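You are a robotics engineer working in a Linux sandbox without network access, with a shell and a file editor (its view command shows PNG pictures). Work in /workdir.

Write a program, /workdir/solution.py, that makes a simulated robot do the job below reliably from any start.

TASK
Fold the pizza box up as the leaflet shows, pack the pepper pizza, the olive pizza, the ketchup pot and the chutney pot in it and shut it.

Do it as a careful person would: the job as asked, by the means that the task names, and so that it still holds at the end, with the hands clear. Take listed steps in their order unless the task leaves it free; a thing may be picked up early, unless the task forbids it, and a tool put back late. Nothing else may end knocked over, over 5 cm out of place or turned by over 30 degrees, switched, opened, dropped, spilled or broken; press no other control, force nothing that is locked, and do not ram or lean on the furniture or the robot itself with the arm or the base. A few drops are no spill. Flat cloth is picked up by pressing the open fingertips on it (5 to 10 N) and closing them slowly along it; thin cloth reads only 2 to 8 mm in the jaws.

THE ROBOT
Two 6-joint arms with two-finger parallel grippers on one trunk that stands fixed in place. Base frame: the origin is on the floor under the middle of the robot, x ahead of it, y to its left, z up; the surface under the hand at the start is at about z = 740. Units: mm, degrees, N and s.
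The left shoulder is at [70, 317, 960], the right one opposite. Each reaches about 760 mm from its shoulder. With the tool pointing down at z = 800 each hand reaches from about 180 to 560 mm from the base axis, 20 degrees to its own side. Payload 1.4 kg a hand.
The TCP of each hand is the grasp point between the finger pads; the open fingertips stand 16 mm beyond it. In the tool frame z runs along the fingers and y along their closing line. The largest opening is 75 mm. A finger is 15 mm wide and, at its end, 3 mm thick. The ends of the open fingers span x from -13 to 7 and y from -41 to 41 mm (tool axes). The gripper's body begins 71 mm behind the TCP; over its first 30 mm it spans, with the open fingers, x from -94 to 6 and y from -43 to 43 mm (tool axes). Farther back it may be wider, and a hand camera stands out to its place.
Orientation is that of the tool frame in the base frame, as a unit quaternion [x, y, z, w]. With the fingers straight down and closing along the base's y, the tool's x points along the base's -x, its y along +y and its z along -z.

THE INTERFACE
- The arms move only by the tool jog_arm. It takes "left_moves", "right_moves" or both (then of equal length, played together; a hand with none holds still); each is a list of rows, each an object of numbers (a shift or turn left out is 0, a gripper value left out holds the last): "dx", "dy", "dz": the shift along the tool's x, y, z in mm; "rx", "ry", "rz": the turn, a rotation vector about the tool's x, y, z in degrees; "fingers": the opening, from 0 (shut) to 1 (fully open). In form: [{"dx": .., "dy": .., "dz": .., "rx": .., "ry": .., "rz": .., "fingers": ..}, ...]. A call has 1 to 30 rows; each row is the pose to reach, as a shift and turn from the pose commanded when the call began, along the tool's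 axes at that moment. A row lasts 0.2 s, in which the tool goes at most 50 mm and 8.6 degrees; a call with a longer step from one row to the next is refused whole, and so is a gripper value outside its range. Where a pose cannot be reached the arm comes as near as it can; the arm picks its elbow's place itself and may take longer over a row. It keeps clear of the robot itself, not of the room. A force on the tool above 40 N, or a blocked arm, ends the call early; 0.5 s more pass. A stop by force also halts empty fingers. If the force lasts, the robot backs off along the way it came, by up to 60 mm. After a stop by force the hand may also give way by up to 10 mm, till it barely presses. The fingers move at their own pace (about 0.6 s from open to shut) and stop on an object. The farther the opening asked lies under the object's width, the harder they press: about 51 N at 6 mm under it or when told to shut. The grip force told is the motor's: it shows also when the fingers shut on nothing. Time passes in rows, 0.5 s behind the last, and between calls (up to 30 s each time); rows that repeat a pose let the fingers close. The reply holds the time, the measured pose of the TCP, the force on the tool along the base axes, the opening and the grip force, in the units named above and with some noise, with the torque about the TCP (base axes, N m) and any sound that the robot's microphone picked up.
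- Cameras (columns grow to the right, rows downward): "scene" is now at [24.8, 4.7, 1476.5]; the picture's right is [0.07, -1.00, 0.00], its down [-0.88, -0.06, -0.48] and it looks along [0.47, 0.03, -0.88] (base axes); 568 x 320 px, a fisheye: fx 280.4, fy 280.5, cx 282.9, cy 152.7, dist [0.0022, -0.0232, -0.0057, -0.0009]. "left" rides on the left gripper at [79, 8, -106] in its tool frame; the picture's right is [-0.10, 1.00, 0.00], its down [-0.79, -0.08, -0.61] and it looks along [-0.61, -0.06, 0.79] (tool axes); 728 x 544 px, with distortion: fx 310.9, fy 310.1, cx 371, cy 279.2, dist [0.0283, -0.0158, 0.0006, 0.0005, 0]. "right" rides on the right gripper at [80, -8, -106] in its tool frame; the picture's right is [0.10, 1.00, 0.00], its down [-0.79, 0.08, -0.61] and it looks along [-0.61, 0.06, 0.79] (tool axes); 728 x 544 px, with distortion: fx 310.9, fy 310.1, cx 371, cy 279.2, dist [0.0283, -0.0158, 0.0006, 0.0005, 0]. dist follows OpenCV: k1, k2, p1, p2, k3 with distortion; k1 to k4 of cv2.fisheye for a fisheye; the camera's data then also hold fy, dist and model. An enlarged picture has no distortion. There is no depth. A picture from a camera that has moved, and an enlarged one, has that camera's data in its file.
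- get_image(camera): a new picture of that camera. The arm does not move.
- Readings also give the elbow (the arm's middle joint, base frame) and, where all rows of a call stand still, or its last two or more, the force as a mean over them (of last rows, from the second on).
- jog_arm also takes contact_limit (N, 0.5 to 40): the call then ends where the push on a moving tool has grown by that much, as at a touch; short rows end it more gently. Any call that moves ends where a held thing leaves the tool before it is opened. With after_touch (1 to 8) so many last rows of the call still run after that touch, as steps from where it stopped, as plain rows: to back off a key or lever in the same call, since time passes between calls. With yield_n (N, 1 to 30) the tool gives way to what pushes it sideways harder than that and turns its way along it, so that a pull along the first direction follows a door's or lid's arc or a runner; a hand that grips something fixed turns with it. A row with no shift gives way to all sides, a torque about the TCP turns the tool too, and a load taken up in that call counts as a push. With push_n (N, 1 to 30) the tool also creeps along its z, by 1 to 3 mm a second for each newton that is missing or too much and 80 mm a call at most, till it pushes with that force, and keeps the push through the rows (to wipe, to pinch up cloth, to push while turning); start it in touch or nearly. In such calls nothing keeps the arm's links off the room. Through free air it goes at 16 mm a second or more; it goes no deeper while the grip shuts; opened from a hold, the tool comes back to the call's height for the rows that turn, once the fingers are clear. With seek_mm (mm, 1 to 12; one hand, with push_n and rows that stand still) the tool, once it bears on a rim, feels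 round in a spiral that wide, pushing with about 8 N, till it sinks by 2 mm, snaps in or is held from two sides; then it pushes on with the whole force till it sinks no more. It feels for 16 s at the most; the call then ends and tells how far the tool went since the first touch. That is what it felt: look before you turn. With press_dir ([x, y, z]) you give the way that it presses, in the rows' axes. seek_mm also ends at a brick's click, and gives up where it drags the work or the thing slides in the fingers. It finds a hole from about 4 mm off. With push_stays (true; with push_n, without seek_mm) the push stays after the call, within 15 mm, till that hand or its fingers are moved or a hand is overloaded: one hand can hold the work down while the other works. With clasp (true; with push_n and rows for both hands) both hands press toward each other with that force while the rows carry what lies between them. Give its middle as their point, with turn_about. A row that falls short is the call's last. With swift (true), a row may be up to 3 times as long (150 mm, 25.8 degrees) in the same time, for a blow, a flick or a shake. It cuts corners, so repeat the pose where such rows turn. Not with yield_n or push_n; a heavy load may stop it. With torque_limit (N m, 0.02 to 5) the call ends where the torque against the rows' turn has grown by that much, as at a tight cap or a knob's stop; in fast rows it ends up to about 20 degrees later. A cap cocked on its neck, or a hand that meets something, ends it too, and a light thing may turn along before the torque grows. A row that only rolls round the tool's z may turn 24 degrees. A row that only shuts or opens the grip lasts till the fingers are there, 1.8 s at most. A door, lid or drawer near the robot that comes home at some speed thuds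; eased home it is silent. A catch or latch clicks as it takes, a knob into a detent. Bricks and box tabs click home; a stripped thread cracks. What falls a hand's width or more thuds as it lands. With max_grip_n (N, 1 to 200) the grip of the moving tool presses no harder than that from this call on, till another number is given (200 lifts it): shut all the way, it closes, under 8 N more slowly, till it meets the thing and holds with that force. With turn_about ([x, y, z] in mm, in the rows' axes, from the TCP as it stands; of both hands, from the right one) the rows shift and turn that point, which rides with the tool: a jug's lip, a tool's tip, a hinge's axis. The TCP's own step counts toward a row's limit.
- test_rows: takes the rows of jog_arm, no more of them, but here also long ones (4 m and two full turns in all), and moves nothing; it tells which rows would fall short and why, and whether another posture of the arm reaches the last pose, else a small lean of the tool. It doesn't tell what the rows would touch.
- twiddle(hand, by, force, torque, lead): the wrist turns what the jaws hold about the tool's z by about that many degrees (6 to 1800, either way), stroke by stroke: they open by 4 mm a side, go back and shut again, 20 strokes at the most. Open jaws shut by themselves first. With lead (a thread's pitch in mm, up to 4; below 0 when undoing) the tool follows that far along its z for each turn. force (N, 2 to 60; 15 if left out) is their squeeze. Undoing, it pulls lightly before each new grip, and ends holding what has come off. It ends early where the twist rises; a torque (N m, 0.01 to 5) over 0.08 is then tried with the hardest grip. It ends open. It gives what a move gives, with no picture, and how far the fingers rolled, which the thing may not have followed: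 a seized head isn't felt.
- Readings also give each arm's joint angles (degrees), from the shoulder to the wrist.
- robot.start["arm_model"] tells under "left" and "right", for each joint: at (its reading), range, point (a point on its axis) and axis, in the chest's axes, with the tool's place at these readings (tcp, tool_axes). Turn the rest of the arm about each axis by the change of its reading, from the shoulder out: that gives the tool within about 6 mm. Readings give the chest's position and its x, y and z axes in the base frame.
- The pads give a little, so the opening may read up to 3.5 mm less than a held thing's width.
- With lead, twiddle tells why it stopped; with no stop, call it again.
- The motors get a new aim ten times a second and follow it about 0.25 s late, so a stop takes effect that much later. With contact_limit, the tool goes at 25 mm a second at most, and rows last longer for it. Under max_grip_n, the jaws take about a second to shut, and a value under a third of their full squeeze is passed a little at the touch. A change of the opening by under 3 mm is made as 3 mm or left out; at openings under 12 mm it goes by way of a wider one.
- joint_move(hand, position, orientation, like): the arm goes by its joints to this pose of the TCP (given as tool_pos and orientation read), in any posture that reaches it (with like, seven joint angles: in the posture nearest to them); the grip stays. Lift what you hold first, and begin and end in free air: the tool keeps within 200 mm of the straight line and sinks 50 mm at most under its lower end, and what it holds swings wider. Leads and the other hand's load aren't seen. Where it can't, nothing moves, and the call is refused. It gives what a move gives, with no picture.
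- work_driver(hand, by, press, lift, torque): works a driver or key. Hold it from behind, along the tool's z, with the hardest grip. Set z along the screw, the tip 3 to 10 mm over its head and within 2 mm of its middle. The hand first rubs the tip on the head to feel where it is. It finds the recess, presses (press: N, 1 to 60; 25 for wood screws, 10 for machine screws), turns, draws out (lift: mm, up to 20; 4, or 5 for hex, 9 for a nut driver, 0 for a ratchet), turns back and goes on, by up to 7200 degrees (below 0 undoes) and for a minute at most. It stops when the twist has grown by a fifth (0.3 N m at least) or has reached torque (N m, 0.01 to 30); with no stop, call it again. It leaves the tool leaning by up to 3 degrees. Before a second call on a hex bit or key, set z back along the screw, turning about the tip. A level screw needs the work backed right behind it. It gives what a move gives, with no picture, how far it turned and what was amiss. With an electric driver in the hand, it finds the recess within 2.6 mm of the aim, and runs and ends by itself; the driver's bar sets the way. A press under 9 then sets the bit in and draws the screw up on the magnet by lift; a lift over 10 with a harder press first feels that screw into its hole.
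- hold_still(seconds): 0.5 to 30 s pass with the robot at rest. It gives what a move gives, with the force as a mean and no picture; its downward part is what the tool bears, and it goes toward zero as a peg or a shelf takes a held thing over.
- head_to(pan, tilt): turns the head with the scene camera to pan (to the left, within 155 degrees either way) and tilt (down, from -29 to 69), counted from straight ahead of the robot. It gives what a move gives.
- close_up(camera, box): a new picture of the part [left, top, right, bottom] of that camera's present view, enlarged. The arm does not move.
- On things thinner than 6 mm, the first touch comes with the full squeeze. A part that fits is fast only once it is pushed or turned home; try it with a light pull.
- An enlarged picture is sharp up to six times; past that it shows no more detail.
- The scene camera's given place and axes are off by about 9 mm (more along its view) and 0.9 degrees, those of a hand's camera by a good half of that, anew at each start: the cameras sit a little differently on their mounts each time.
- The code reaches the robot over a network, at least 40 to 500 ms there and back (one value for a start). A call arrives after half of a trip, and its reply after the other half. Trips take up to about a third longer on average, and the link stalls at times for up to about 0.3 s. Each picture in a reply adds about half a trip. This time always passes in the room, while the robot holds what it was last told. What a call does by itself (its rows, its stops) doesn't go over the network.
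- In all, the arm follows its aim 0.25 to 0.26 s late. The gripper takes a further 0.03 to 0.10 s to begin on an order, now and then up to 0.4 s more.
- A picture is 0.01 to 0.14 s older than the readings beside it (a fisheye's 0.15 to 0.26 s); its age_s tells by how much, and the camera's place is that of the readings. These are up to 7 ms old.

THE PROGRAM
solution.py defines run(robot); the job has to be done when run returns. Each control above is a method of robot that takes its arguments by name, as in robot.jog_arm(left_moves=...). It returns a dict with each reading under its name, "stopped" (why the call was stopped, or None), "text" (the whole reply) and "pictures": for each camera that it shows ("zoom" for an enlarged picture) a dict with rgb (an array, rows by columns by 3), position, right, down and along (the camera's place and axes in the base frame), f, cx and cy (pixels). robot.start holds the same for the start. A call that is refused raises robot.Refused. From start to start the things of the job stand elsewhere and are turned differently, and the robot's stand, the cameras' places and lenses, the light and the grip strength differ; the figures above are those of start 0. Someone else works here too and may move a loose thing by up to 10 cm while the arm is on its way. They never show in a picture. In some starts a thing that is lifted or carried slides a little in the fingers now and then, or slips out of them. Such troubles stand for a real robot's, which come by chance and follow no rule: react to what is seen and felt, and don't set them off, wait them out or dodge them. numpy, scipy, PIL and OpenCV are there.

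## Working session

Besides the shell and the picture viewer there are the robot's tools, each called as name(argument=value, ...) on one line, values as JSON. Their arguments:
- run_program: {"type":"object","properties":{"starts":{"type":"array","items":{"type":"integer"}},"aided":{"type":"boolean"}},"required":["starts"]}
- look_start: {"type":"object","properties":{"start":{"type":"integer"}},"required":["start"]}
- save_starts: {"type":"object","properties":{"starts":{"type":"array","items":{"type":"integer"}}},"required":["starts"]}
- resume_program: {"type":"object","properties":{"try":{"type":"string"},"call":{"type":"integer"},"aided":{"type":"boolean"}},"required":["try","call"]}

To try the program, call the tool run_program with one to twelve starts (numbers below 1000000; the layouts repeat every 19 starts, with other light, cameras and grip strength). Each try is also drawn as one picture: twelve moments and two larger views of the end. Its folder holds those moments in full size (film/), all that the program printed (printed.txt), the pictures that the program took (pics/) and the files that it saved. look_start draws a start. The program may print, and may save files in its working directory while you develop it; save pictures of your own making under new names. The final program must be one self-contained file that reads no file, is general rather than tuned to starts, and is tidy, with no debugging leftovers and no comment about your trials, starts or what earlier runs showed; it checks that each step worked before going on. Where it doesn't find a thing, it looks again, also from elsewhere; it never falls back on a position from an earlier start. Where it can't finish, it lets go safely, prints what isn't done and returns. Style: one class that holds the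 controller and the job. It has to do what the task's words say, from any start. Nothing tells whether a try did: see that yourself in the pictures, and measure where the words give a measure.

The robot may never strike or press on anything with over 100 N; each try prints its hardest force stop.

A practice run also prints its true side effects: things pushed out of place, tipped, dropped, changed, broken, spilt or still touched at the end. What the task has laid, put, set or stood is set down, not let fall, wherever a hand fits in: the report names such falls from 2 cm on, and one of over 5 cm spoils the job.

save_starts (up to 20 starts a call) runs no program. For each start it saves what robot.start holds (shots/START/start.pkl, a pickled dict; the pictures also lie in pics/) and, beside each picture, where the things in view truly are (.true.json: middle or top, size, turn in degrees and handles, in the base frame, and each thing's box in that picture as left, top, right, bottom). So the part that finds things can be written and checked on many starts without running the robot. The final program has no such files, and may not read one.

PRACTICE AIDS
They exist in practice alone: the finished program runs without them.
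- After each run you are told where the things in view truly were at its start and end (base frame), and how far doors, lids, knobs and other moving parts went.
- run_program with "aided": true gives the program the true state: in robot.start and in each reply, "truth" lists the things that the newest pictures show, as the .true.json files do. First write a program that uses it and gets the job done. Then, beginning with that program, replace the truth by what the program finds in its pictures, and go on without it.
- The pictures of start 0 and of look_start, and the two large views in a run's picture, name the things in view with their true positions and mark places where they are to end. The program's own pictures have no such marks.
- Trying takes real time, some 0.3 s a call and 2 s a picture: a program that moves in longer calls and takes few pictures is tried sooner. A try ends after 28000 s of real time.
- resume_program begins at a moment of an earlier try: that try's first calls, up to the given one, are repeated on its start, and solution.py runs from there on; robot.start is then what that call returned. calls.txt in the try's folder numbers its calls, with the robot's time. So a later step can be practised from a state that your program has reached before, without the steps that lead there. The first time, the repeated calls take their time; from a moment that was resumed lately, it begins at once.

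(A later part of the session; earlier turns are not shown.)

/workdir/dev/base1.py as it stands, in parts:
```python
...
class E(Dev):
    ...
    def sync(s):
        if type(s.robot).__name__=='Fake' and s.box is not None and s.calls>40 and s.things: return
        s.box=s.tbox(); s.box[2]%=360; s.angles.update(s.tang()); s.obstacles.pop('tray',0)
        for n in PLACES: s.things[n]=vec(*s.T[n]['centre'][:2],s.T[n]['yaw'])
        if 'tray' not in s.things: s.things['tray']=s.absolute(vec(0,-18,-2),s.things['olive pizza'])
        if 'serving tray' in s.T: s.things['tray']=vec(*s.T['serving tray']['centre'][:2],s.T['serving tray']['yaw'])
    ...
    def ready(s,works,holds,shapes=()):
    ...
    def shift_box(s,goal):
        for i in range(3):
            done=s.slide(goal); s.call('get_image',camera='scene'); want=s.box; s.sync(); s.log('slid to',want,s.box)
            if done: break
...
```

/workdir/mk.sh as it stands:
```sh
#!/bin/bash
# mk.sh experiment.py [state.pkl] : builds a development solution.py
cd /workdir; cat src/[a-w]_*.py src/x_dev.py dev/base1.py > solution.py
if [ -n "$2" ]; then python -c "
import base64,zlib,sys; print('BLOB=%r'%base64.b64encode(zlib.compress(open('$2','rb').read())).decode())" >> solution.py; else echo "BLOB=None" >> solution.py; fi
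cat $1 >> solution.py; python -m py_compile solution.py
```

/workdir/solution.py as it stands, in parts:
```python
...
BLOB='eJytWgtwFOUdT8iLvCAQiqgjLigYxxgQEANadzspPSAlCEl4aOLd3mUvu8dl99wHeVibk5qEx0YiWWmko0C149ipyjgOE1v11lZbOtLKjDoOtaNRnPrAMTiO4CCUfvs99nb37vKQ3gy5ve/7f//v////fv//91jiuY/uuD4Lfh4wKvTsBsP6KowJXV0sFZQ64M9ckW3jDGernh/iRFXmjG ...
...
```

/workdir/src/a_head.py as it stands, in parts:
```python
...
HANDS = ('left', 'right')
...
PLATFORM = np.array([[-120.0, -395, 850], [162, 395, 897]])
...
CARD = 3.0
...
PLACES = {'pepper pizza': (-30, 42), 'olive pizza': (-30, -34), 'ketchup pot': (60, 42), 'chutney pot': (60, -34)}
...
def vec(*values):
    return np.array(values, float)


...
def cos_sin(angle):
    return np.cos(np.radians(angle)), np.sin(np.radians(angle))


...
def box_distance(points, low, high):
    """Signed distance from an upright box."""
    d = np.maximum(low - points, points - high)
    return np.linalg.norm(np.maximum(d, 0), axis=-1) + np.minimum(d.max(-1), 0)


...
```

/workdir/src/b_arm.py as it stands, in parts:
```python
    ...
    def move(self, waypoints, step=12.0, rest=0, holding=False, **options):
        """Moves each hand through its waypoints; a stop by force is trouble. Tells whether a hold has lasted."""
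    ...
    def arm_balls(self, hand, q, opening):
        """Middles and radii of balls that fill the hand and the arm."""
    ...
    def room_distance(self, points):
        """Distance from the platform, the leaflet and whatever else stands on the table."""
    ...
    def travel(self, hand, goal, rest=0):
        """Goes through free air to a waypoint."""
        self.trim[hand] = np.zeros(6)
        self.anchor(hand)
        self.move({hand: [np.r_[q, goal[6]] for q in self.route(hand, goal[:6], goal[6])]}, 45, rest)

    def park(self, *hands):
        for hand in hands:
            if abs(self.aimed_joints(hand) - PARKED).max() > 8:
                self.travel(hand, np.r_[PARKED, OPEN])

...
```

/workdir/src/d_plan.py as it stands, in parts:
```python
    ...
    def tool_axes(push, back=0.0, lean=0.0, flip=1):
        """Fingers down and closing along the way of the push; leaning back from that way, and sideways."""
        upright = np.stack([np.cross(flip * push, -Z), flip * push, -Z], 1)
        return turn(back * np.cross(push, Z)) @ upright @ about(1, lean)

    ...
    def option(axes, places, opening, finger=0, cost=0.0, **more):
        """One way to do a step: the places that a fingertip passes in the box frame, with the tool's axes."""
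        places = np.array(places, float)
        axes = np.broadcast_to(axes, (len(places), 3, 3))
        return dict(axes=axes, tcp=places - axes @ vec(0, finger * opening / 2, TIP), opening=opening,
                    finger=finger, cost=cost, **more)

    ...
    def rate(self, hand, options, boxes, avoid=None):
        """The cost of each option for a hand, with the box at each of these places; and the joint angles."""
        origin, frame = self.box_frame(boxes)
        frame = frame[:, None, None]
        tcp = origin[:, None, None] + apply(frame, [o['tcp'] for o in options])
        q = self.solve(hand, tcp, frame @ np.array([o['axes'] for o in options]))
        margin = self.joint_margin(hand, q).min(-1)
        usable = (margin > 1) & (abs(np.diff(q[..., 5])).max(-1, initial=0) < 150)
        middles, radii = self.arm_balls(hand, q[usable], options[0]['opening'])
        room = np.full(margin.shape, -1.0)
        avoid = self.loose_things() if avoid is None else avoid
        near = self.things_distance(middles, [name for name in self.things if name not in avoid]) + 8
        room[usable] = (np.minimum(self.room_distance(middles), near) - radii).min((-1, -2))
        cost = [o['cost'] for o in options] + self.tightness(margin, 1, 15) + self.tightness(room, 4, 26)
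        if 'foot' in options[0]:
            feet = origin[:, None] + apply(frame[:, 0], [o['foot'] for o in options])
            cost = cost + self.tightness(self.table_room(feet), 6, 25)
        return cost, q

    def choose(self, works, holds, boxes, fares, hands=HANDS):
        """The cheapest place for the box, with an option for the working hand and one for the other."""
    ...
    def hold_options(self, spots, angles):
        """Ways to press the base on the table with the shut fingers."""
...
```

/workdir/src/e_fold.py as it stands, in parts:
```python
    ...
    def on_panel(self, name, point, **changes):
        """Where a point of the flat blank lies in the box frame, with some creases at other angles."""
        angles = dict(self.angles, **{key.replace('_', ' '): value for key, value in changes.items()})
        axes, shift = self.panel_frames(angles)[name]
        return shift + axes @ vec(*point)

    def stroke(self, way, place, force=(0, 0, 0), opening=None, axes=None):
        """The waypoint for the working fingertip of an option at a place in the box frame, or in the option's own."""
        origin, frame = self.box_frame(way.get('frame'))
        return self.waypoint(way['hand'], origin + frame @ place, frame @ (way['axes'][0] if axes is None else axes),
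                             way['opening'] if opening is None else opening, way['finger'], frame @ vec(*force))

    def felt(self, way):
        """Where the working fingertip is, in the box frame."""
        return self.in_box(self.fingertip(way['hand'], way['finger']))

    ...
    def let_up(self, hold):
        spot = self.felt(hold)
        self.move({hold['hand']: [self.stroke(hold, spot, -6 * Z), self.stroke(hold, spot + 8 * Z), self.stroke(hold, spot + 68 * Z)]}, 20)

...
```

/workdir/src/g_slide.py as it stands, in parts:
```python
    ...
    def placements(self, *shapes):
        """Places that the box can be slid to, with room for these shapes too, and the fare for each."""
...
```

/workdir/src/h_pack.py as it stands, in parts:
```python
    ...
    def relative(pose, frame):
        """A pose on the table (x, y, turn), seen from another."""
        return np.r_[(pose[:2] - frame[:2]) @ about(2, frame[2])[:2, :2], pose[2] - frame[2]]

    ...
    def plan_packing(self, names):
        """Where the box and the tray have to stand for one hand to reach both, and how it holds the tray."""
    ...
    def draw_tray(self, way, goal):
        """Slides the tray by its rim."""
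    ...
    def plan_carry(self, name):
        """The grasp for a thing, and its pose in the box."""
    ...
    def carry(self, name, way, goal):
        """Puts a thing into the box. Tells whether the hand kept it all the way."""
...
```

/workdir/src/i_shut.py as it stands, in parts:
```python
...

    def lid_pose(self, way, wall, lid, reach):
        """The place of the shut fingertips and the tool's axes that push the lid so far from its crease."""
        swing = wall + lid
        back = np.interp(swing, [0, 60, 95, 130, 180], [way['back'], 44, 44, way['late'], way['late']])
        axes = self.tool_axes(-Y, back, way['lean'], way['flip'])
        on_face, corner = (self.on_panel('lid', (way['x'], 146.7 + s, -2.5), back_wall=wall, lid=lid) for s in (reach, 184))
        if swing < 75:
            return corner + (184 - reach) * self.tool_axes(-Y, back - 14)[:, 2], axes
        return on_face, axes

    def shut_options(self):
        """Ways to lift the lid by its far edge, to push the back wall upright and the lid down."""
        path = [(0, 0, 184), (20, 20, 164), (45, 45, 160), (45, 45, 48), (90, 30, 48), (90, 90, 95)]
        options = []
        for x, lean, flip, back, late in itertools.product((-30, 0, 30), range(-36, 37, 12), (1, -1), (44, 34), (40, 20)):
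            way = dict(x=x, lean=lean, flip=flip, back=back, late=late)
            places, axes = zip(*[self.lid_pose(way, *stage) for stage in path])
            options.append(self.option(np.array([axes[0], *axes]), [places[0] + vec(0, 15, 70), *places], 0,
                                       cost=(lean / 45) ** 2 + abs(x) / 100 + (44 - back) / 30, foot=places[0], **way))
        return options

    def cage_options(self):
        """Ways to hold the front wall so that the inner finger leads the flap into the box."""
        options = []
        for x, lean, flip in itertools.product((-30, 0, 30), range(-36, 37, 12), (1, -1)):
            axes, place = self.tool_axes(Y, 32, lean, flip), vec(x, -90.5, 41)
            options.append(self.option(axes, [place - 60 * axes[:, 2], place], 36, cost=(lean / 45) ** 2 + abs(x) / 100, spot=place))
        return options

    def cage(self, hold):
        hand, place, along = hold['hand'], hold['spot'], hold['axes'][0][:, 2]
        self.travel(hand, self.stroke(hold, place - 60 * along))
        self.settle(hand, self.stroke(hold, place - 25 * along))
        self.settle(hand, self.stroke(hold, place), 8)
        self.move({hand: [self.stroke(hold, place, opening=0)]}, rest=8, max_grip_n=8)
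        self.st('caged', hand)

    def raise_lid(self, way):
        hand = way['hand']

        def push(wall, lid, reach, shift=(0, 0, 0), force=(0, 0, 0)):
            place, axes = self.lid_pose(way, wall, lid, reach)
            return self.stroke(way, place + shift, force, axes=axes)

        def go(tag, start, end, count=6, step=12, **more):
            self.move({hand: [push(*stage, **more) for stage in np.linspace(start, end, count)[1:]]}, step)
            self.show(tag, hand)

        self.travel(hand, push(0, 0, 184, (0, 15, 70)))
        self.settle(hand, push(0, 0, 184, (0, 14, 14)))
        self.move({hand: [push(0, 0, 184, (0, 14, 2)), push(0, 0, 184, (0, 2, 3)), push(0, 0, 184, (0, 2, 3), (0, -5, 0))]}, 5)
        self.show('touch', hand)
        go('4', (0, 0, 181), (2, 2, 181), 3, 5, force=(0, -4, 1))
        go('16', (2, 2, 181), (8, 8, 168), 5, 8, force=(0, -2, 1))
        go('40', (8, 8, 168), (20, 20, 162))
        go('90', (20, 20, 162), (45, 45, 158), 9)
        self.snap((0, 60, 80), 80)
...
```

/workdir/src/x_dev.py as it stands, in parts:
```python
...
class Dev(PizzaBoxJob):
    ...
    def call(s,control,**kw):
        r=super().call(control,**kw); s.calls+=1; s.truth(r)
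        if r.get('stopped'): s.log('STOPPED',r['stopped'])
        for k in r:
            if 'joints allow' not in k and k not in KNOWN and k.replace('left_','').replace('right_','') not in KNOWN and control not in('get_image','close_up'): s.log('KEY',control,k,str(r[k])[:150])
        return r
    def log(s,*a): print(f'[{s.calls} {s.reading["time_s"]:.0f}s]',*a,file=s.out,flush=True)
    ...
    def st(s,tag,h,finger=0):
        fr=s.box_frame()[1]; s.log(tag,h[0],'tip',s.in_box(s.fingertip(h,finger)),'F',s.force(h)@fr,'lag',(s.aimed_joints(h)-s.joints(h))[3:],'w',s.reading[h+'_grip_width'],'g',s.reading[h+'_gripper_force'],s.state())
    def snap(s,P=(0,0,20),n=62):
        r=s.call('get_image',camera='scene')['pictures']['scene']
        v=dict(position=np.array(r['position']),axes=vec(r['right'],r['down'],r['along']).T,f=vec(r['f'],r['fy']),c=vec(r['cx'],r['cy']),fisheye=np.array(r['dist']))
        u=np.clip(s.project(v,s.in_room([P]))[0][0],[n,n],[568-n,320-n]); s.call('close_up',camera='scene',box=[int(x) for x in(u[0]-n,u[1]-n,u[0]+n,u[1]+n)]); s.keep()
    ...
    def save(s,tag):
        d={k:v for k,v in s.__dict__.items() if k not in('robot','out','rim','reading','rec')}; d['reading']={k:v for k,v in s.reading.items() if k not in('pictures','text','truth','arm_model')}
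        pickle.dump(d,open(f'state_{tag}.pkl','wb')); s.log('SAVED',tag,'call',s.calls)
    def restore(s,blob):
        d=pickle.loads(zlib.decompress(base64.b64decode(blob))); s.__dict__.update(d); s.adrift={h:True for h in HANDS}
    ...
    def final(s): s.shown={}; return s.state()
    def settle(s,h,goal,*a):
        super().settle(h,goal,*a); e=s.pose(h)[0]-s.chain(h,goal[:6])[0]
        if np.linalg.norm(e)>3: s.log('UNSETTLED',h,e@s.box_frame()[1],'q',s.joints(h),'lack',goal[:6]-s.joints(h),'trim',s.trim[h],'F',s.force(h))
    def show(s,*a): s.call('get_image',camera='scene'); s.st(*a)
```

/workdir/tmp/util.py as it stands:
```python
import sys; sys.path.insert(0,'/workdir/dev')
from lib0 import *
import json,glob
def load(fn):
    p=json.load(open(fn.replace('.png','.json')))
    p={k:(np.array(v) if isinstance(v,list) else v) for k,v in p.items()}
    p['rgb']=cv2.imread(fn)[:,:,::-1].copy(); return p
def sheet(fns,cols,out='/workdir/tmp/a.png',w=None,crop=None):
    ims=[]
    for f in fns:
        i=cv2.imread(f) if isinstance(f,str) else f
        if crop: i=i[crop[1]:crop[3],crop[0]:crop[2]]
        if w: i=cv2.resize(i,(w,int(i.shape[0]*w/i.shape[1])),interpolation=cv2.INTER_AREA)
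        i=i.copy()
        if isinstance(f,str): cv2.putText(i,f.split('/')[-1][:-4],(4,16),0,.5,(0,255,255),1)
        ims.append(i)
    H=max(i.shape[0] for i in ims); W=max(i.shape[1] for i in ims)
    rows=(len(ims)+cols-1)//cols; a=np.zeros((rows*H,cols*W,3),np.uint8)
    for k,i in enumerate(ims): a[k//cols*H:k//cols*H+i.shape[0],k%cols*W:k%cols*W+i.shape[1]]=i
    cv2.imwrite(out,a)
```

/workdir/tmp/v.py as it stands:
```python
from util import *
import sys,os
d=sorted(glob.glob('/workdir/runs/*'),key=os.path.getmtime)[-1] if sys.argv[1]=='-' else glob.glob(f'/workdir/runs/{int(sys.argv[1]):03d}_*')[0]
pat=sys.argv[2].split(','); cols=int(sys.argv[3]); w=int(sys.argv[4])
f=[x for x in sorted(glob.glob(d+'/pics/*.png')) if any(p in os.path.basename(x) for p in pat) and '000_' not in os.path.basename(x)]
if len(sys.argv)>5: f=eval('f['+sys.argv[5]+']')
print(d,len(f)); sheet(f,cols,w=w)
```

View /workdir/tmp/a.png

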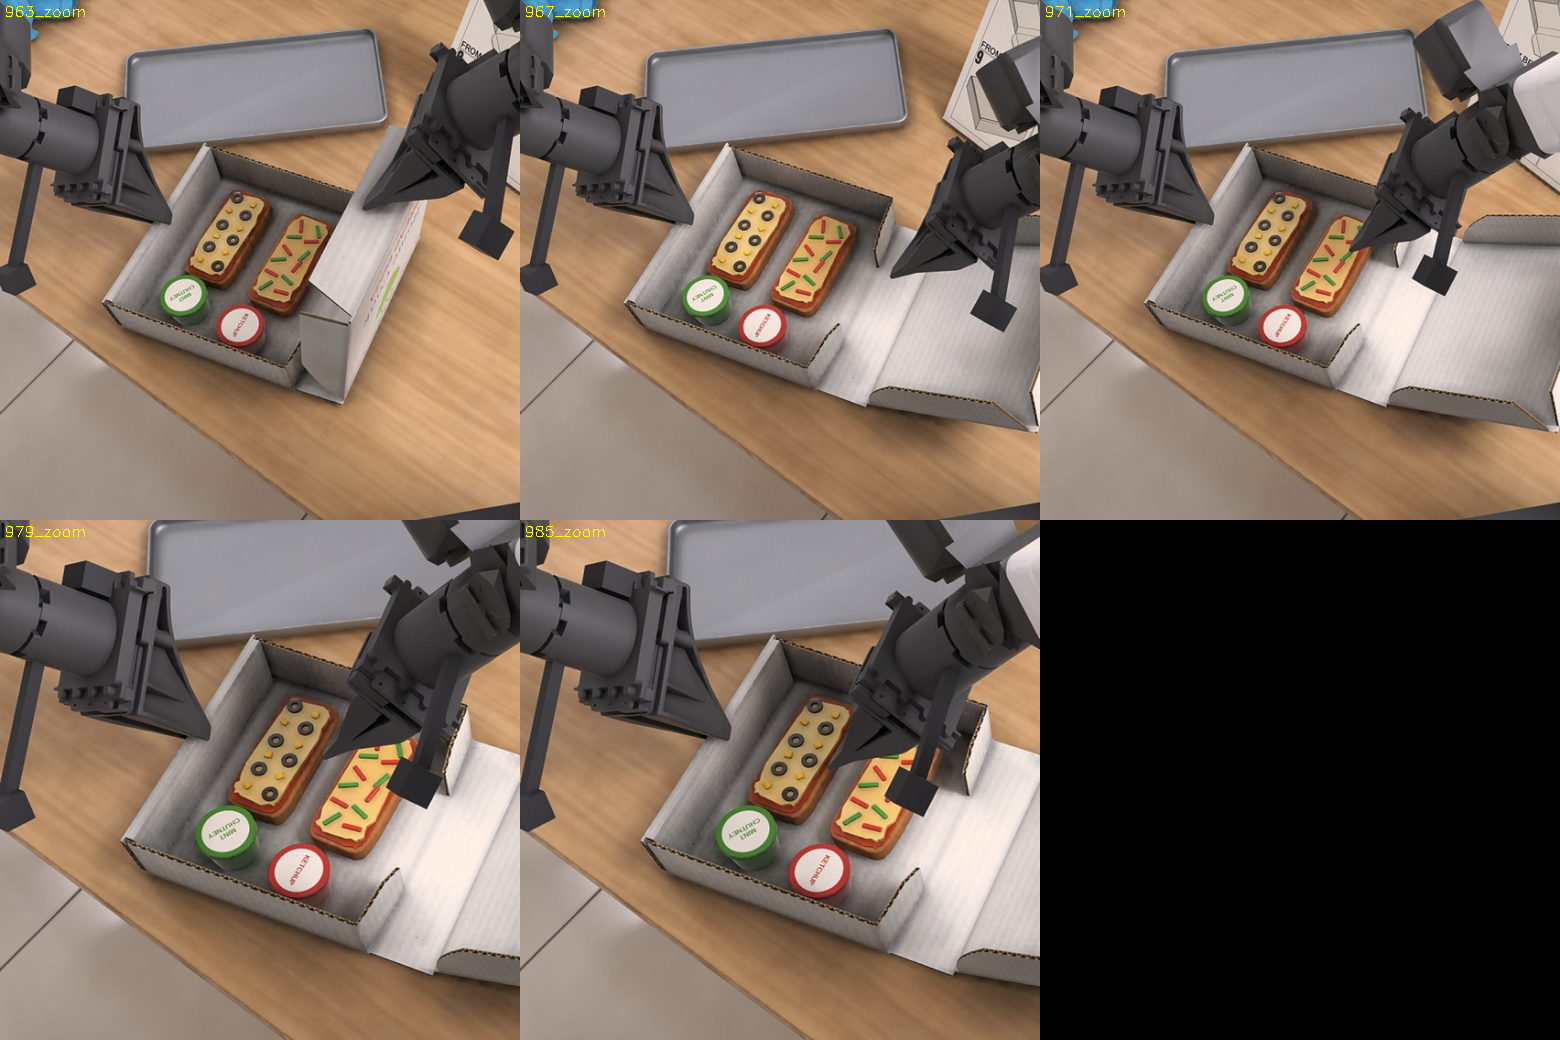

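```bash
cd /workdir
python - <<'E'
s=open('src/i_shut.py').read()
a=s.index('    def lid_pose'); 
new='''    def flap_pose(self, way, wall):
        """The place between the fingertips and the tool's axes that hold the flap, with the lid in line with the back wall."""
        flap = self.angles['flap'] - 0.5 * wall
        place = self.on_panel('flap', (way['x'], 329.5 + 14, CARD / 2), flap=flap, back_wall=wall, lid=0)
        return place, self.tool_axes(-Y, 90 - wall - flap, way['lean'], way['flip'])

    def flap_options(self):
        options = []
        for x, lean, flip in itertools.product((-30, 0, 30), range(-36, 37, 12), (1, -1)):
            way = dict(x=x, lean=lean, flip=flip)
            places, axes = zip(*[self.flap_pose(way, wall) for wall in (0, 50)])
            options.append(self.option(np.array([axes[0], *axes]), [places[0] + 70 * Z, *places], 40, 0, (lean / 45) ** 2 + abs(x) / 100, **way))
        return options

    def crease_back(self, way):
        """Bends the back wall's crease: pulled taut by its flap, the lid stays in line with the wall."""
        hand = way['hand']

        def hold(wall, opening, height=0.0, pull=0.0):
            place, axes = self.flap_pose(way, wall)
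            return self.stroke(way, place + height * Z, pull * vec(0, *cos_sin(wall)), opening, axes)

        self.settle(hand, hold(0, 40, 36))
        self.move({hand: [hold(0, 40), hold(0, 0)]}, 10, rest=4, max_grip_n=45)
        self.move({hand: [hold(0, 0, pull=pull) for pull in (4, 8, 12)]}, 5)
        self.show('grip', hand)
        for part in np.array_split(np.linspace(0, 50, 20), 4):
            self.move({hand: [hold(wall, 0, pull=12) for wall in part]}, 12)
            self.show('up', hand)
        self.call('hold_still', seconds=5)
        self.move({hand: [hold(wall, 0, pull=wall / 6) for wall in np.linspace(50, 12, 9)] + [hold(12, 40)] * 3 + [hold(12, 40, 50)]}, 20)
        self.show('rest', hand)

    def lid_pose(self, way, wall, lid, reach):
        """The place of the shut fingertips and the tool's axes that push the lid so far from its crease."""
        swing = wall + lid
        back = np.interp(swing, [0, 60, 95, 130, 180], [way['back'], 44, 44, way['late'], way['late']])
        axes = self.tool_axes(-Y, back, way['lean'], way['flip'])
        on_face, corner = (self.on_panel('lid', (way['x'], 146.7 + s, -2.5), back_wall=wall, lid=lid) for s in (reach, 184))
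        if swing < 62:
            return corner + (184 - reach) * self.tool_axes(-Y, back - 14)[:, 2], axes
        return on_face, axes

'''
b=s.index('    def shut_options')
s=s[:a]+new+s[b:]
s=s.replace("path = [(0, 0, 184), (20, 20, 164), (45, 45, 160), (45, 45, 48), (90, 30, 48), (90, 90, 95)]","path = [(0, 0, 184), (35, 5, 160), (60, 5, 150), (85, 5, 90), (90, 30, 70), (90, 90, 95)]")
a=s.index("        self.travel(hand, push(0, 0, 184, (0, 15, 70)))")
s=s[:a]+'''        wall, lid = self.angles['back wall'], self.angles['lid']
        height = self.on_panel('lid', (0, 330, 0))[2]
        start = vec(wall, lid, 184 - min(0.7 * height, 22))
        self.travel(hand, push(*start, (0, 20, 70)))
        self.settle(hand, push(*start, (0, 18, 12)))
        self.move({hand: [push(*start, (0, 14, 2)), push(*start, (0, 0, 2))]}, 5)
        self.show('touch', hand)
        go('35', start, (31, 4, 160))
        go('60', (31, 4, 160), (56, 5, 152))
        go('75', (58, 5, 150), (70, 5, 125))
        go('90', (70, 5, 125), (88, 5, 80))
        self.snap((0, 60, 80), 80)
        go('e65', (88, 5, 80), (91, 25, 70), step=8)
        go('e50', (91, 25, 70), (91, 40, 72), 3, 6)
        self.snap((0, 60, 80), 80)
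        go('e38', (91, 40, 72), (91, 52, 78), 3, 6)
        go('e25', (91, 52, 78), (91, 65, 84), 3, 6)
        self.snap((0, 0, 60), 62)
        go('e15', (91, 65, 84), (91, 75, 90), 3, 6)
        go('e8', (91, 75, 90), (91, 82, 94), 3, 6)
        self.snap((0, 0, 60), 62)
'''
open('src/i_shut.py','w').write(s)
E
cat > dev/h5.py <<'E'
def run(robot):
    s=E(robot); s.restore(BLOB); s.sync()
    w,h=s.ready(s.flap_options(),s.hold_options([(x,y,(70-y)/60) for x in(-30,0,30) for y in(30,65)],s.angles),[{**s.angles,'back wall':a} for a in(25,50)])
    s.crease_back(w); s.let_up(h); s.park(w['hand']); s.show('parked',w['hand']); s.sync(); s.save('creased')
    o=s.shut_options(); c=s.cage_options(); sh=[{**s.angles,'back wall':a} for a in(25,50,75)]
    r=s.choose(o,c,s.box[None],np.zeros(1)); w=r[2]; h=r[3]; s.log('plan',r[:2],{k:r[2][k] for k in('hand','x','lean','flip','back','late')},h['spot'],h['axes'][0][:,2])
    s.park(w['hand']); s.w=w; s.h=h
    s.cage(h); s.save('caged')
    try: s.raise_lid(w)
    except Trouble as e: print(e)
    s.save('lowered'); print(s.final())
E
./mk.sh dev/h5.py runs/037_start8/state_right_wing.pkl; cd tmp; python fake.py 8
```

```text
[725 1321s] plan 0.99 right {'flip': 1, 'lean': -24, 'x': -30} x [ 0.9 -0.1 -0.4] z [-0.4 -0.1 -0.9] hold (array([-30.,  65.,   3.]), array([ 0.,  0., -1.])) cpu 0.0
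[757 1370s] plan (np.float64(1.0244772535443316), array([460.,  75., 151.])) {'hand': 'right', 'x': 30, 'lean': 24, 'flip': 1, 'back': 34, 'late': 40} [  0.  -90.5  41. ] [-0.2  0.5 -0.8]
[795 1404s] SAVED lowered call 795
LBE=86 LS=91 LW=86 RFE=90 RBE=85 RS=92 RW=92 FW=90 WT=81 LFE=90 IW=98 F=82 box[460.  75. 151.]
```

resume_program(try="037_start8", call=725, aided=true)

```text
start 8: the program crashed; ended at 1355 s after 19 calls; force stops 0; side effects: box is still touched; box flap is still touched; picture: runs/046_start8/film.png
truly, at the start (base frame, mm): pizza box middle [340.0, -9.0, 741.0], turned 137.0 degrees; pepper pizza middle [720.0, -13.0, 755.0], turned 178.0 degrees; pizza box inside top [338.0, -10.0, 743.0], turned 137.0 degrees; olive pizza middle [719.0, 73.0, 755.0], turned -178.0 degrees; ketchup pot middle [757.0, 181.0, 760.0], turned -180.0 degrees; chutney pot middle [681.0, 181.0, 760.0], turned -180.0 degrees; pizza box back wall middle [256.0, -98.0, 741.0], turned to -0.0 degrees (shut 90.0, open 0.0); pizza box left back ear middle [349.0, -184.0, 741.0], turned to 0.0 degrees (shut 90.0, open 0.0); pizza box left side middle [432.0, -96.0, 741.0], turned to 0.0 degrees (shut 90.0, open 0.0); pizza box lid middle [177.0, -183.0, 741.0], turned to 0.0 degrees (shut 90.0, open 0.0); pizza box left lid wing middle [259.0, -265.0, 741.0], turned to 0.0 degrees (shut 90.0, open 0.0); pizza box right front ear middle [331.0, 167.0, 741.0], turned to -0.0 degrees (shut 90.0, open 0.0); pizza box right back ear middle [164.0, -11.0, 741.0], turned to 0.0 degrees (shut 90.0, open 0.0); pizza box right side middle [247.0, 77.0, 741.0], turned to 0.0 degrees (shut 90.0, open 0.0); pizza box right lid wing middle [89.0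, -106.0, 741.0], turned to 0.0 degrees (shut 90.0, open 0.0); box leaflet middle [530.0, -304.0, 873.0], turned -144.0 degrees
truly, at the end (base frame, mm): pizza box middle [460.0, 75.0, 741.0], turned 151.0 degrees; pepper pizza middle [720.0, -13.0, 755.0], turned 178.0 degrees; pizza box inside top [459.0, 74.0, 743.0], turned 151.0 degrees; olive pizza middle [719.0, 73.0, 755.0], turned -178.0 degrees; ketchup pot middle [757.0, 181.0, 760.0], turned -180.0 degrees; chutney pot middle [681.0, 181.0, 760.0], turned -180.0 degrees; pizza box lid flap middle [298.0, -216.0, 762.0], turned to 81.0 degrees (shut 90.0, open 0.0); pizza box left back ear middle [478.0, -43.0, 766.0], turned to 85.8 degrees (shut 90.0, open 0.0); pizza box back wall middle [401.0, -31.0, 741.0], turned to 0.0 degrees (shut 90.0, open 0.0); pizza box left side middle [548.0, 26.0, 767.0], turned to 91.4 degrees (shut 90.0, open 0.0); pizza box lid middle [344.0, -133.0, 741.0], turned to -0.0 degrees (shut 90.0, open 0.0); pizza box right back ear middle [350.0, 27.0, 766.0], turned to 84.7 degrees (shut 90.0, open 0.0); pizza box left lid wing middle [429.0, -184.0, 761.0], turned to 85.5 degrees (shut 90.0, open 0.0); pizza box right lid wing middle [258.0, -89.0, 761.0], turned to 91.8 degrees (shut 90.0, open 0.0); pizza box right side middle [372.0, 124.0, 767.0], turned to 91.5 degrees (shut 90.0, open 0.0); pizza box inner wall middle [504.0, 154.0, 768.0], turned to 98.0 degrees (shut 90.0, open 0.0)
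truly, parts that move: pizza box back wall turns from 90 (shut) to 0 (open) degrees: -0 at the start, -0 to -0 on the way, 0 at the end; pizza box left back ear turns from 90 (shut) to 0 (open) degrees: 0 at the start, 0 to 85.8 on the way, 85.8 at the end; pizza box left side turns from 90 (shut) to 0 (open) degrees: 0 at the start, 0 to 91.4 on the way, 91.4 at the end; pizza box lid turns from 90 (shut) to 0 (open) degrees: 0 at the start, 0 to 0 on the way, -0 at the end; pizza box left lid wing turns from 90 (shut) to 0 (open) degrees: 0 at the start, 0 to 85.5 on the way, 85.5 at the end; pizza box right front ear turns from 90 (shut) to 0 (open) degrees: -0 at the start, -0 to 89.6 on the way, 89.6 at the end; pizza box right back ear turns from 90 (shut) to 0 (open) degrees: 0 at the start, 0 to 84.7 on the way, 84.7 at the end; pizza box right side turns from 90 (shut) to 0 (open) degrees: 0 at the start, 0 to 91.5 on the way, 91.5 at the end
Traceback (most recent call last):
  File "solution.py", line 1424, in run
    s.crease_back(w); s.let_up(h); s.park(w['hand']); s.show('parked',w['hand']); s.sync(); s.save('creased')
    ~~~~~~~~~~~~~^^^
  File "solution.py", line 1239, in crease_back
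    self.move({hand: [hold(0, 0, pull=pull) for pull in (4, 8, 12)]}, 5)
    ~~~~~~~~~^^^^^^^^^^^^^^^^^^^^^^^^^^^^^^^^^^^^^^^^^^^^^^^^^^^^^^^^^^^
  File "solution.py", line 300, in move
    raise Trouble(f'the arm was stopped: {stopped}')
<run_path>.Trouble: the arm was stopped: right hand out of reach, approached as far as the arm can: row 1 (row 1: the arm would meet the robot's body; short by 19.0 mm and 5.0 degrees)
```

```bash
cd /workdir; tmp/l 046; cd tmp; python v.py 46 zoom 4 400
```

```text
725 plan 0.99 right {'flip': 1, 'lean': -24, 'x': -30} x [0.9 -0.1 -0.4] z [-0.4 -0.1 -0.9] hold (([-30., 65., 3]), ([0., 0., -1])) cpu 0.0
733 hold l [-29.2 64.7 -3] F [2.4 0.3 24.9] w 0.0 g 44.9 box[460 75 151]
742 KEY jog_arm right hand out of reach, approached as far as the arm can row 8 (row 8: the arm would meet the robot's body; short by 4.0 mm and 1.0 degrees)
743 KEY jog_arm right hand out of reach, approached as far as the arm can row 1 (row 1: the arm would meet the robot's body; short by 19.0 mm and 5.0 degrees)
744 KEY jog_arm right hand out of reach, approached as far as the arm can row 1 (row 1: the arm would meet the robot's body; short by 19.0 mm and 5.0 degrees)

/workdir/runs/046_start8 1
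```

View /workdir/tmp/a.png

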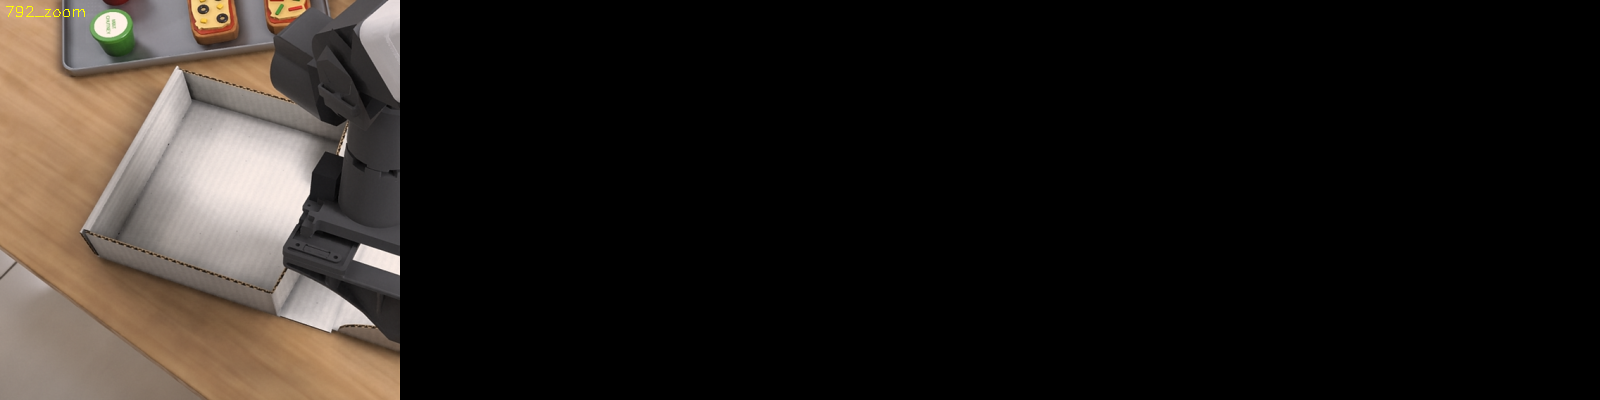

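```bash
cd /workdir; python - <<'E'
s=open('src/d_plan.py').read()
s=s.replace("""        room[usable] = (np.minimum(self.room_distance(middles), near) - radii).min((-1, -2))
""","""        guarded = box_distance(self.arm_balls(hand, q[usable] - self.offsets[hand], options[0]['opening'])[0], *PLATFORM) - 14
        room[usable] = (np.minimum(self.room_distance(middles), np.minimum(near, guarded)) - radii).min((-1, -2))
""")
open('src/d_plan.py','w').write(s)
E
./mk.sh dev/h5.py runs/037_start8/state_right_wing.pkl; cd tmp; python fake.py 8
```

```text
[736 1343s] plan 1.05 right {'flip': 1, 'lean': -36, 'x': -30} x [ 0.8 -0.1 -0.6] z [-0.6 -0.1 -0.8] hold (array([30., 65.,  3.]), array([ 0.,  0., -1.])) cpu 0.6
[765 1386s] plan (np.float64(0.7040007857814504), array([490., 105., 151.])) {'hand': 'right', 'x': 0, 'lean': 0, 'flip': 1, 'back': 34, 'late': 40} [  0.  -90.5  41. ] [-0.4  0.5 -0.8]
[803 1422s] SAVED lowered call 803
LBE=86 LS=91 LW=86 RFE=90 RBE=85 RS=92 RW=92 FW=90 WT=81 LFE=90 IW=98 F=82 box[460.  75. 151.]
```

resume_program(try="037_start8", call=725, aided=true)

```text
start 8: the program ran to its end; ended at 1457 s after 94 calls; force stops 0; side effects: box front is still touched; box inner is still touched; box back is still touched; box lid is still touched; picture: runs/047_start8/film.png
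truly, at the start (base frame, mm): pizza box middle [340.0, -9.0, 741.0], turned 137.0 degrees; pepper pizza middle [720.0, -13.0, 755.0], turned 178.0 degrees; pizza box inside top [338.0, -10.0, 743.0], turned 137.0 degrees; olive pizza middle [719.0, 73.0, 755.0], turned -178.0 degrees; ketchup pot middle [757.0, 181.0, 760.0], turned -180.0 degrees; chutney pot middle [681.0, 181.0, 760.0], turned -180.0 degrees; pizza box back wall middle [256.0, -98.0, 741.0], turned to -0.0 degrees (shut 90.0, open 0.0); pizza box left back ear middle [349.0, -184.0, 741.0], turned to 0.0 degrees (shut 90.0, open 0.0); pizza box left side middle [432.0, -96.0, 741.0], turned to 0.0 degrees (shut 90.0, open 0.0); pizza box lid middle [177.0, -183.0, 741.0], turned to 0.0 degrees (shut 90.0, open 0.0); pizza box left lid wing middle [259.0, -265.0, 741.0], turned to 0.0 degrees (shut 90.0, open 0.0); pizza box right front ear middle [331.0, 167.0, 741.0], turned to -0.0 degrees (shut 90.0, open 0.0); pizza box right back ear middle [164.0, -11.0, 741.0], turned to 0.0 degrees (shut 90.0, open 0.0); pizza box right side middle [247.0, 77.0, 741.0], turned to 0.0 degrees (shut 90.0, open 0.0); pizza box right lid wing middle [89.0, -106.0, 741.0], turned to 0.0 degrees (shut 90.0, open 0.0); box leaflet middle [530.0, -304.0, 873.0], turned -144.0 degrees
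truly, at the end (base frame, mm): pizza box middle [519.0, 131.0, 741.0], turned 142.0 degrees; pepper pizza middle [727.0, -11.0, 755.0], turned 175.0 degrees; ketchup pot middle [775.0, 180.0, 760.0], turned 177.0 degrees; chutney pot middle [699.0, 184.0, 760.0], turned 177.0 degrees; pizza box wall top middle [576.0, 204.0, 792.0], turned to 88.4 degrees (shut 90.0, open 0.0); pizza box front wall middle [578.0, 207.0, 767.0], turned to 90.5 degrees (shut 90.0, open 0.0); pizza box inner wall middle [574.0, 201.0, 767.0], turned to 90.8 degrees (shut 90.0, open 0.0); pizza box back wall middle [460.0, 55.0, 767.0], turned to 91.3 degrees (shut 90.0, open 0.0); pizza box lid middle [474.0, 74.0, 880.0], turned to 13.2 degrees (shut 90.0, open 0.0); pizza box right back ear middle [409.0, 112.0, 766.0], turned to 112.9 degrees (shut 90.0, open 0.0); pizza box right lid wing middle [411.0, 149.0, 879.0], turned to 91.6 degrees (shut 90.0, open 0.0); pizza box left lid wing middle [564.0, 29.0, 879.0], turned to 85.5 degrees (shut 90.0, open 0.0); pizza box right side middle [439.0, 193.0, 767.0], turned to 90.1 degrees (shut 90.0, open 0.0); pizza box lid flap middle [501.0, 108.0, 967.0], turned to 79.2 degrees (shut 90.0, open 0.0); serving tray middle [733.0, 93.0, 747.0], turned 177.0 degrees; box leaflet middle [530.0, -304.0, 873.0], turned -144.0 degrees
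truly, parts that move: pizza box back wall turns from 90 (shut) to 0 (open) degrees: -0 at the start, -0.6 to 91.3 on the way, 91.3 at the end; pizza box left back ear turns from 90 (shut) to 0 (open) degrees: 0 at the start, 0 to 112.9 on the way, 112.9 at the end; pizza box left side turns from 90 (shut) to 0 (open) degrees: 0 at the start, 0 to 91.4 on the way, 91 at the end; pizza box lid turns from 90 (shut) to 0 (open) degrees: 0 at the start, -2 to 13.2 on the way, 13.2 at the end; pizza box left lid wing turns from 90 (shut) to 0 (open) degrees: 0 at the start, 0 to 85.5 on the way, 85.5 at the end; pizza box right front ear turns from 90 (shut) to 0 (open) degrees: -0 at the start, -0 to 90 on the way, 90 at the end; pizza box right back ear turns from 90 (shut) to 0 (open) degrees: 0 at the start, 0 to 112.9 on the way, 112.9 at the end; pizza box right side turns from 90 (shut) to 0 (open) degrees: 0 at the start, 0 to 91.5 on the way, 90.1 at the end
BW=91 LBE=113 LS=91 L=13 LW=86 RFE=90 RBE=113 RS=90 RW=92 FW=90 WT=88 LFE=90 IW=91 F=79 box[519. 131. 142.]
```

```bash
cd /workdir; tmp/l 047; cd tmp; python v.py 47 zoom 4 400 1:
```

```text
725 placements 20 ((2.418653848003093), ([490., 105., 151])) cpu 0.3
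735 slid l [100.8 -55.5 31.1] F [-2.9 0.8 1.2] w 2.4 g 24.1 box[493 103 151]
737 slid to [490 105 151] [492 104 151]
737 plan 1.04 right {'flip': 1, 'lean': -36, 'x': -30} x [0.8 -0.1 -0.6] z [-0.6 -0.1 -0.8] hold (([30., 65., 3]), ([0., 0., -1])) cpu 0.6
743 hold l [31.3 63.6 -2.4] F [2.8 -0.1 23.8] w 0.0 g 21.8 box[492 104 151]
752 grip r [-28 337.8 12.9] F [-0.2 -8.3 3.1] w 2.2 g 57.9 box[492 103 151]
754 up r [-29.9 332.6 55.8] F [-0.7 -9 -5.4] w 2.2 g 58.2 BW=7 L=4 F=76 box[491 100 150]
756 up r [-29.5 317.1 108.2] F [1.2 -2.9 -5] w 2.2 g 58.1 BW=17 L=8 F=68 box[490 98 150]
758 up r [-30.1 288.1 156.1] F [-0.3 -0.6 -7.2] w 2.2 g 58.1 BW=30 F=62 box[490 97 150]
760 up r [-30.9 249.2 195.8] F [0.8 2.9 -9.4] w 2.2 g 58.0 BW=44 RBE=87 F=55
763 rest r [-33.7 324.1 113.7] F [0.1 0.6 -3.9] w 40.2 g 0.1 BW=15 L=-1 RBE=85 F=76 box[490 96 150]
767 parked r [23.3 730.3 265.1] F [3.4 -3.1 -2.7] w 74.5 g 0.0
767 SAVED creased call 767
767 plan ((0.9313489377310471), ([490., 96., 150])) {'hand': 'right', 'x': 0, 'lean': 12, 'flip': 1, 'back': 34, 'late': 40} [0 -90.5 41] [-0.4 0.5 -0.8]
783 caged l [1.7 -91.3 38.9] F [0.3 -0.1 0.5] w 15.9 g 6.3 box[489 90 151] tilt1
783 SAVED caged call 783
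791 touch r [1.6 317.1 37.4] F [2 2.7 2.2] w 0.0 g 21.4 box[490 91 152] tilt1
793 35 r [-1 283 105.1] F [-0.3 1.3 -3.7] w 0.0 g 22.0 L=4 box[492 93 152]
795 60 r [1.9 200.9 177.8] F [4.7 3.9 0.2] w 0.0 g 21.4 WT=87 IW=92 F=79 box[491 87 153] tilt17
797 75 r [3.6 151.6 170.6] F [5.4 6.6 0.9] w 0.0 g 22.2 BW=43 L=7 box[493 82 155] tilt19
799 90 r [7.2 105 131.5] F [4.5 10.1 2.3] w 0.0 g 21.3 BW=49 L=2 RBE=87 box[491 89 152] tilt26
803 e65 r [7.3 72.2 122.6] F [4.6 12.4 4.6] w 0.0 g 21.8 BW=90 LBE=90 RBE=90 box[492 89 152] tilt23
805 e50 r [14.2 65.2 111] F [5.7 18.1 6] w 0.0 g 21.8 LBE=92 RBE=92 box[496 100 148] tilt19
809 e38 r [18.5 58.7 98.6] F [5.9 18.9 5.7] w 0.0 g 21.3 LBE=103 RBE=103 FW=90 box[502 110 145] tilt14
811 e25 r [23.5 52 81.1] F [9.6 23.2 5] w 0.0 g 21.9 LBE=110 RBE=110 box[507 120 142] tilt8
815 e15 r [21.8 47.1 63.9] F [9.2 27.3 4.7] w 0.0 g 21.8 L=10 box[515 126 142] tilt3
817 e8 r [21.4 42.9 54.1] F [8.7 28.3 8.4] w 0.0 g 21.3 LBE=113 L=13 RBE=113 box[519 131 142]
819 SAVED lowered call 819

/workdir/runs/047_start8 4
```

View /workdir/tmp/a.png

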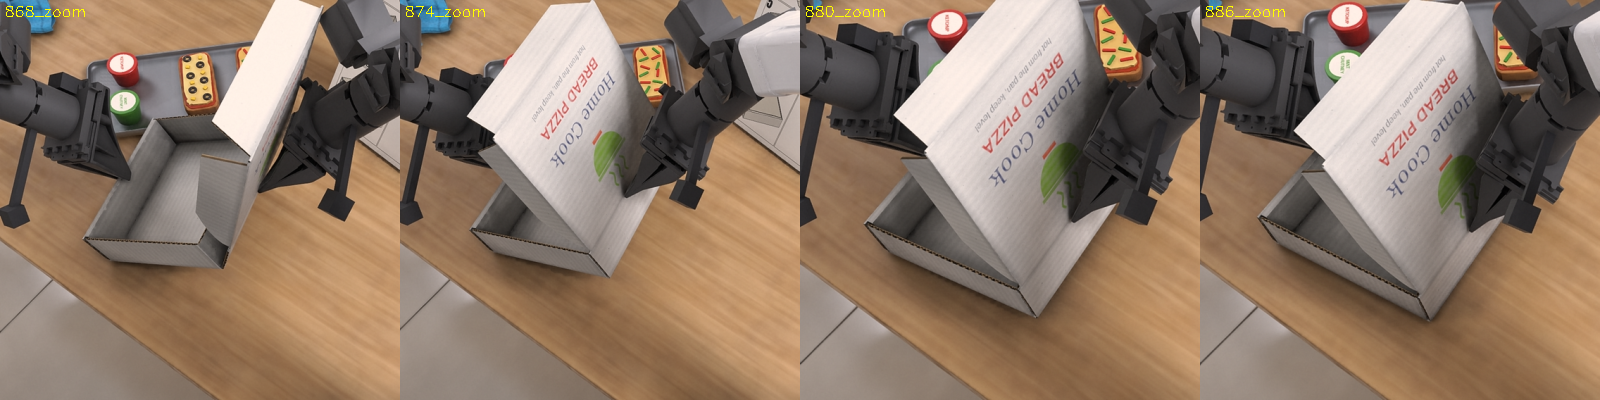

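```bash
cd /workdir
python - <<'E'
s=open('src/i_shut.py').read()
a=s.index('    def cage_options'); b=s.index('    def raise_lid')
s=s[:a]+'''    def wall_options(self):
        """Ways to hold the front wall: upright, and then aslant, so that the inner finger leads the flap into the box."""
        options = []
        for x, lean, flip in itertools.product((-30, 0, 30), range(-36, 37, 12), (1, -1)):
            upright, aslant = (self.tool_axes(Y, back, lean, flip) for back in (0, 32))
            places = vec([x, -93.2, 95], [x, -93.2, 26], [x, -91.5, 40])
            options.append(self.option(np.array([upright, upright, aslant]), places, 34, cost=(lean / 45) ** 2 + abs(x) / 100, places=places))
        return options

    def hold_wall(self, hold):
        hand, (above, place, _) = hold['hand'], hold['places']
        self.travel(hand, self.stroke(hold, above))
        self.settle(hand, self.stroke(hold, place + 38 * Z))
        self.settle(hand, self.stroke(hold, place), 10)
        self.move({hand: [self.stroke(hold, place, opening=0)]}, rest=5, max_grip_n=50)
        self.st('wall held', hand)

    def slant_hold(self, hold):
        hand, (_, place, high) = hold['hand'], hold['places']
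        shift = (self.felt(hold) - place) * [1, 1, 0]
        self.move({hand: [self.stroke(hold, place + shift, opening=21)]}, rest=3, max_grip_n=200)
        self.settle(hand, self.stroke(hold, high + shift, opening=21, axes=hold['axes'][2]), 6)
        self.show('slanted', hand)

'''+s[b:]
s=s.replace("def raise_lid(self, way):","def raise_lid(self, way, hold):")
s=s.replace("(85, 5, 90), (90, 30, 70), (90, 90, 95)]","(88, 5, 115), (90, 32, 112), (90, 90, 112)]")
a=s.index("        go('90', (70")
s=s[:a]+'''        go('90', (70, 5, 125), (88, 5, 115))
        go('e75', (88, 5, 115), (91, 15, 115), 3, 6)
        go('e58', (91, 15, 115), (91, 32, 112), 4, 6)
        self.snap((0, 30, 80), 70)
        self.save('half')
        self.slant_hold(hold)
        go('e48', (91, 32, 112), (91, 42, 112), 3, 6)
        go('e38', (91, 42, 112), (91, 52, 112), 3, 6)
        go('e25', (91, 52, 112), (91, 65, 112), 3, 6)
        self.snap((0, 0, 60), 62)
        go('e15', (91, 65, 112), (91, 75, 112), 3, 6)
        go('e8', (91, 75, 112), (91, 82, 112), 3, 6)
        self.snap((0, 0, 60), 62)
'''
open('src/i_shut.py','w').write(s)
E
cat > dev/h5.py <<'E'
def run(robot):
    s=E(robot); s.restore(BLOB); s.sync()
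    c,box,tray,way=s.plan_packing(list(PLACES)); home=s.things['tray']; s.log('plan',c,box,tray,home,way['hand'])
    if abs(box-s.box).max()>1: s.shift_box(box)
    def look(): s.call('get_image',camera='scene'); s.sync()
    if abs(tray-home).max()>1: s.log(s.draw_tray(way,tray)); s.park(*HANDS); look()
    for n in PLACES:
        c,w,goal=s.plan_carry(n); s.log('plan',n,c,w['hand'],w['lean'],s.relative(goal,s.box))
        s.log(s.carry(n,w,goal)); s.park(*HANDS); look(); s.log(s.relative(s.things[n],s.box),s.T[n]['tilt'])
    if abs(tray-home).max()>1: s.log(s.draw_tray(way,home)); s.park(*HANDS); look(); s.log(s.things['tray'])
    o=s.shut_options(); c=s.wall_options(); sh=[{**s.angles,'back wall':a} for a in(25,50,75)]
    b,f=s.placements(*sh); r=s.choose(o,c,b,f); s.log('plan',r[:2])
    if abs(r[1]-s.box).max()>1: s.shift_box(r[1])
    s.save('packed')
    r=s.choose(o,c,s.box[None],np.zeros(1)); w=r[2]; h=r[3]; s.log('plan',r[:2],{k:r[2][k] for k in('hand','x','lean','flip','back','late')},h['places'][0],h['axes'][0][:,2])
    s.park(w['hand']); s.w=w; s.h=h
    s.hold_wall(h); s.save('caged')
    try: s.raise_lid(w,h)
    except Trouble as e: print(e)
    s.save('lowered'); print(s.final())
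E
./mk.sh dev/h5.py runs/047_start8/state_creased.pkl; cd tmp; python fake.py 8
```

```text
Traceback (most recent call last):
  File "/workdir/tmp/fake.py", line 37, in <module>
    sol.run(f); os.system('grep -E "plan" log.txt; tail -1 log.txt')
    ~~~~~~~^^^
  File "/workdir/solution.py", line 1442, in run
    o=s.shut_options(); c=s.wall_options(); sh=[{**s.angles,'back wall':a} for a in(25,50,75)]
                          ~~~~~~~~~~~~~~^^
  File "/workdir/solution.py", line 1276, in wall_options
    options.append(self.option(np.array([upright, upright, aslant]), places, 34, cost=(lean / 45) ** 2 + abs(x) / 100, places=places))
                   ~~~~~~~~~~~^^^^^^^^^^^^^^^^^^^^^^^^^^^^^^^^^^^^^^^^^^^^^^^^^^^^^^^^^^^^^^^^^^^^^^^^^^^^^^^^^^^^^^^^^^^^^^^^^^^^^^^
TypeError: PizzaBoxJob.option() got multiple values for argument 'places'
```

```bash
cd /workdir; sed -i "s/abs(x) \/ 100, places=places))/abs(x) \/ 100, spots=places))/; s/hold\['places'\]/hold['spots']/" src/i_shut.py; sed -i "s/h\['places'\]/h['spots']/" dev/h5.py; ./mk.sh dev/h5.py runs/047_start8/state_creased.pkl; cd tmp; python fake.py 8
```

```text
[767 1402s] plan 13.174017307485219 [430.   6. 150.] [ 629.  241. -180.] [ 719.   91. -180.] left
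[787 1439s] plan pepper pizza 1.4986387576141855 left -30 [-30.  42.   0.]
[800 1470s] plan olive pizza 1.7109707737337616 left -30 [-30. -34.   0.]
[813 1499s] plan ketchup pot 6.21462966553277 left -30 [60. 42.  0.]
[827 1531s] plan chutney pot 0.6803193349763526 left -20 [ 60. -34.   0.]
[851 1583s] plan (np.float64(2.093121687741101), array([490., 126., 150.]))
[859 1598s] plan (np.float64(0.35646537314115173), array([490., 126., 150.])) {'hand': 'right', 'x': 0, 'lean': 12, 'flip': 1, 'back': 44, 'late': 40} [  0.  -93.2  95. ] [-0.4  0.  -0.9]
[903 1639s] SAVED lowered call 903
BW=15 LBE=87 LS=91 LW=86 RFE=90 RBE=85 RS=90 RW=92 FW=90 WT=81 LFE=90 IW=98 F=76 box[490.  96. 150.]
```

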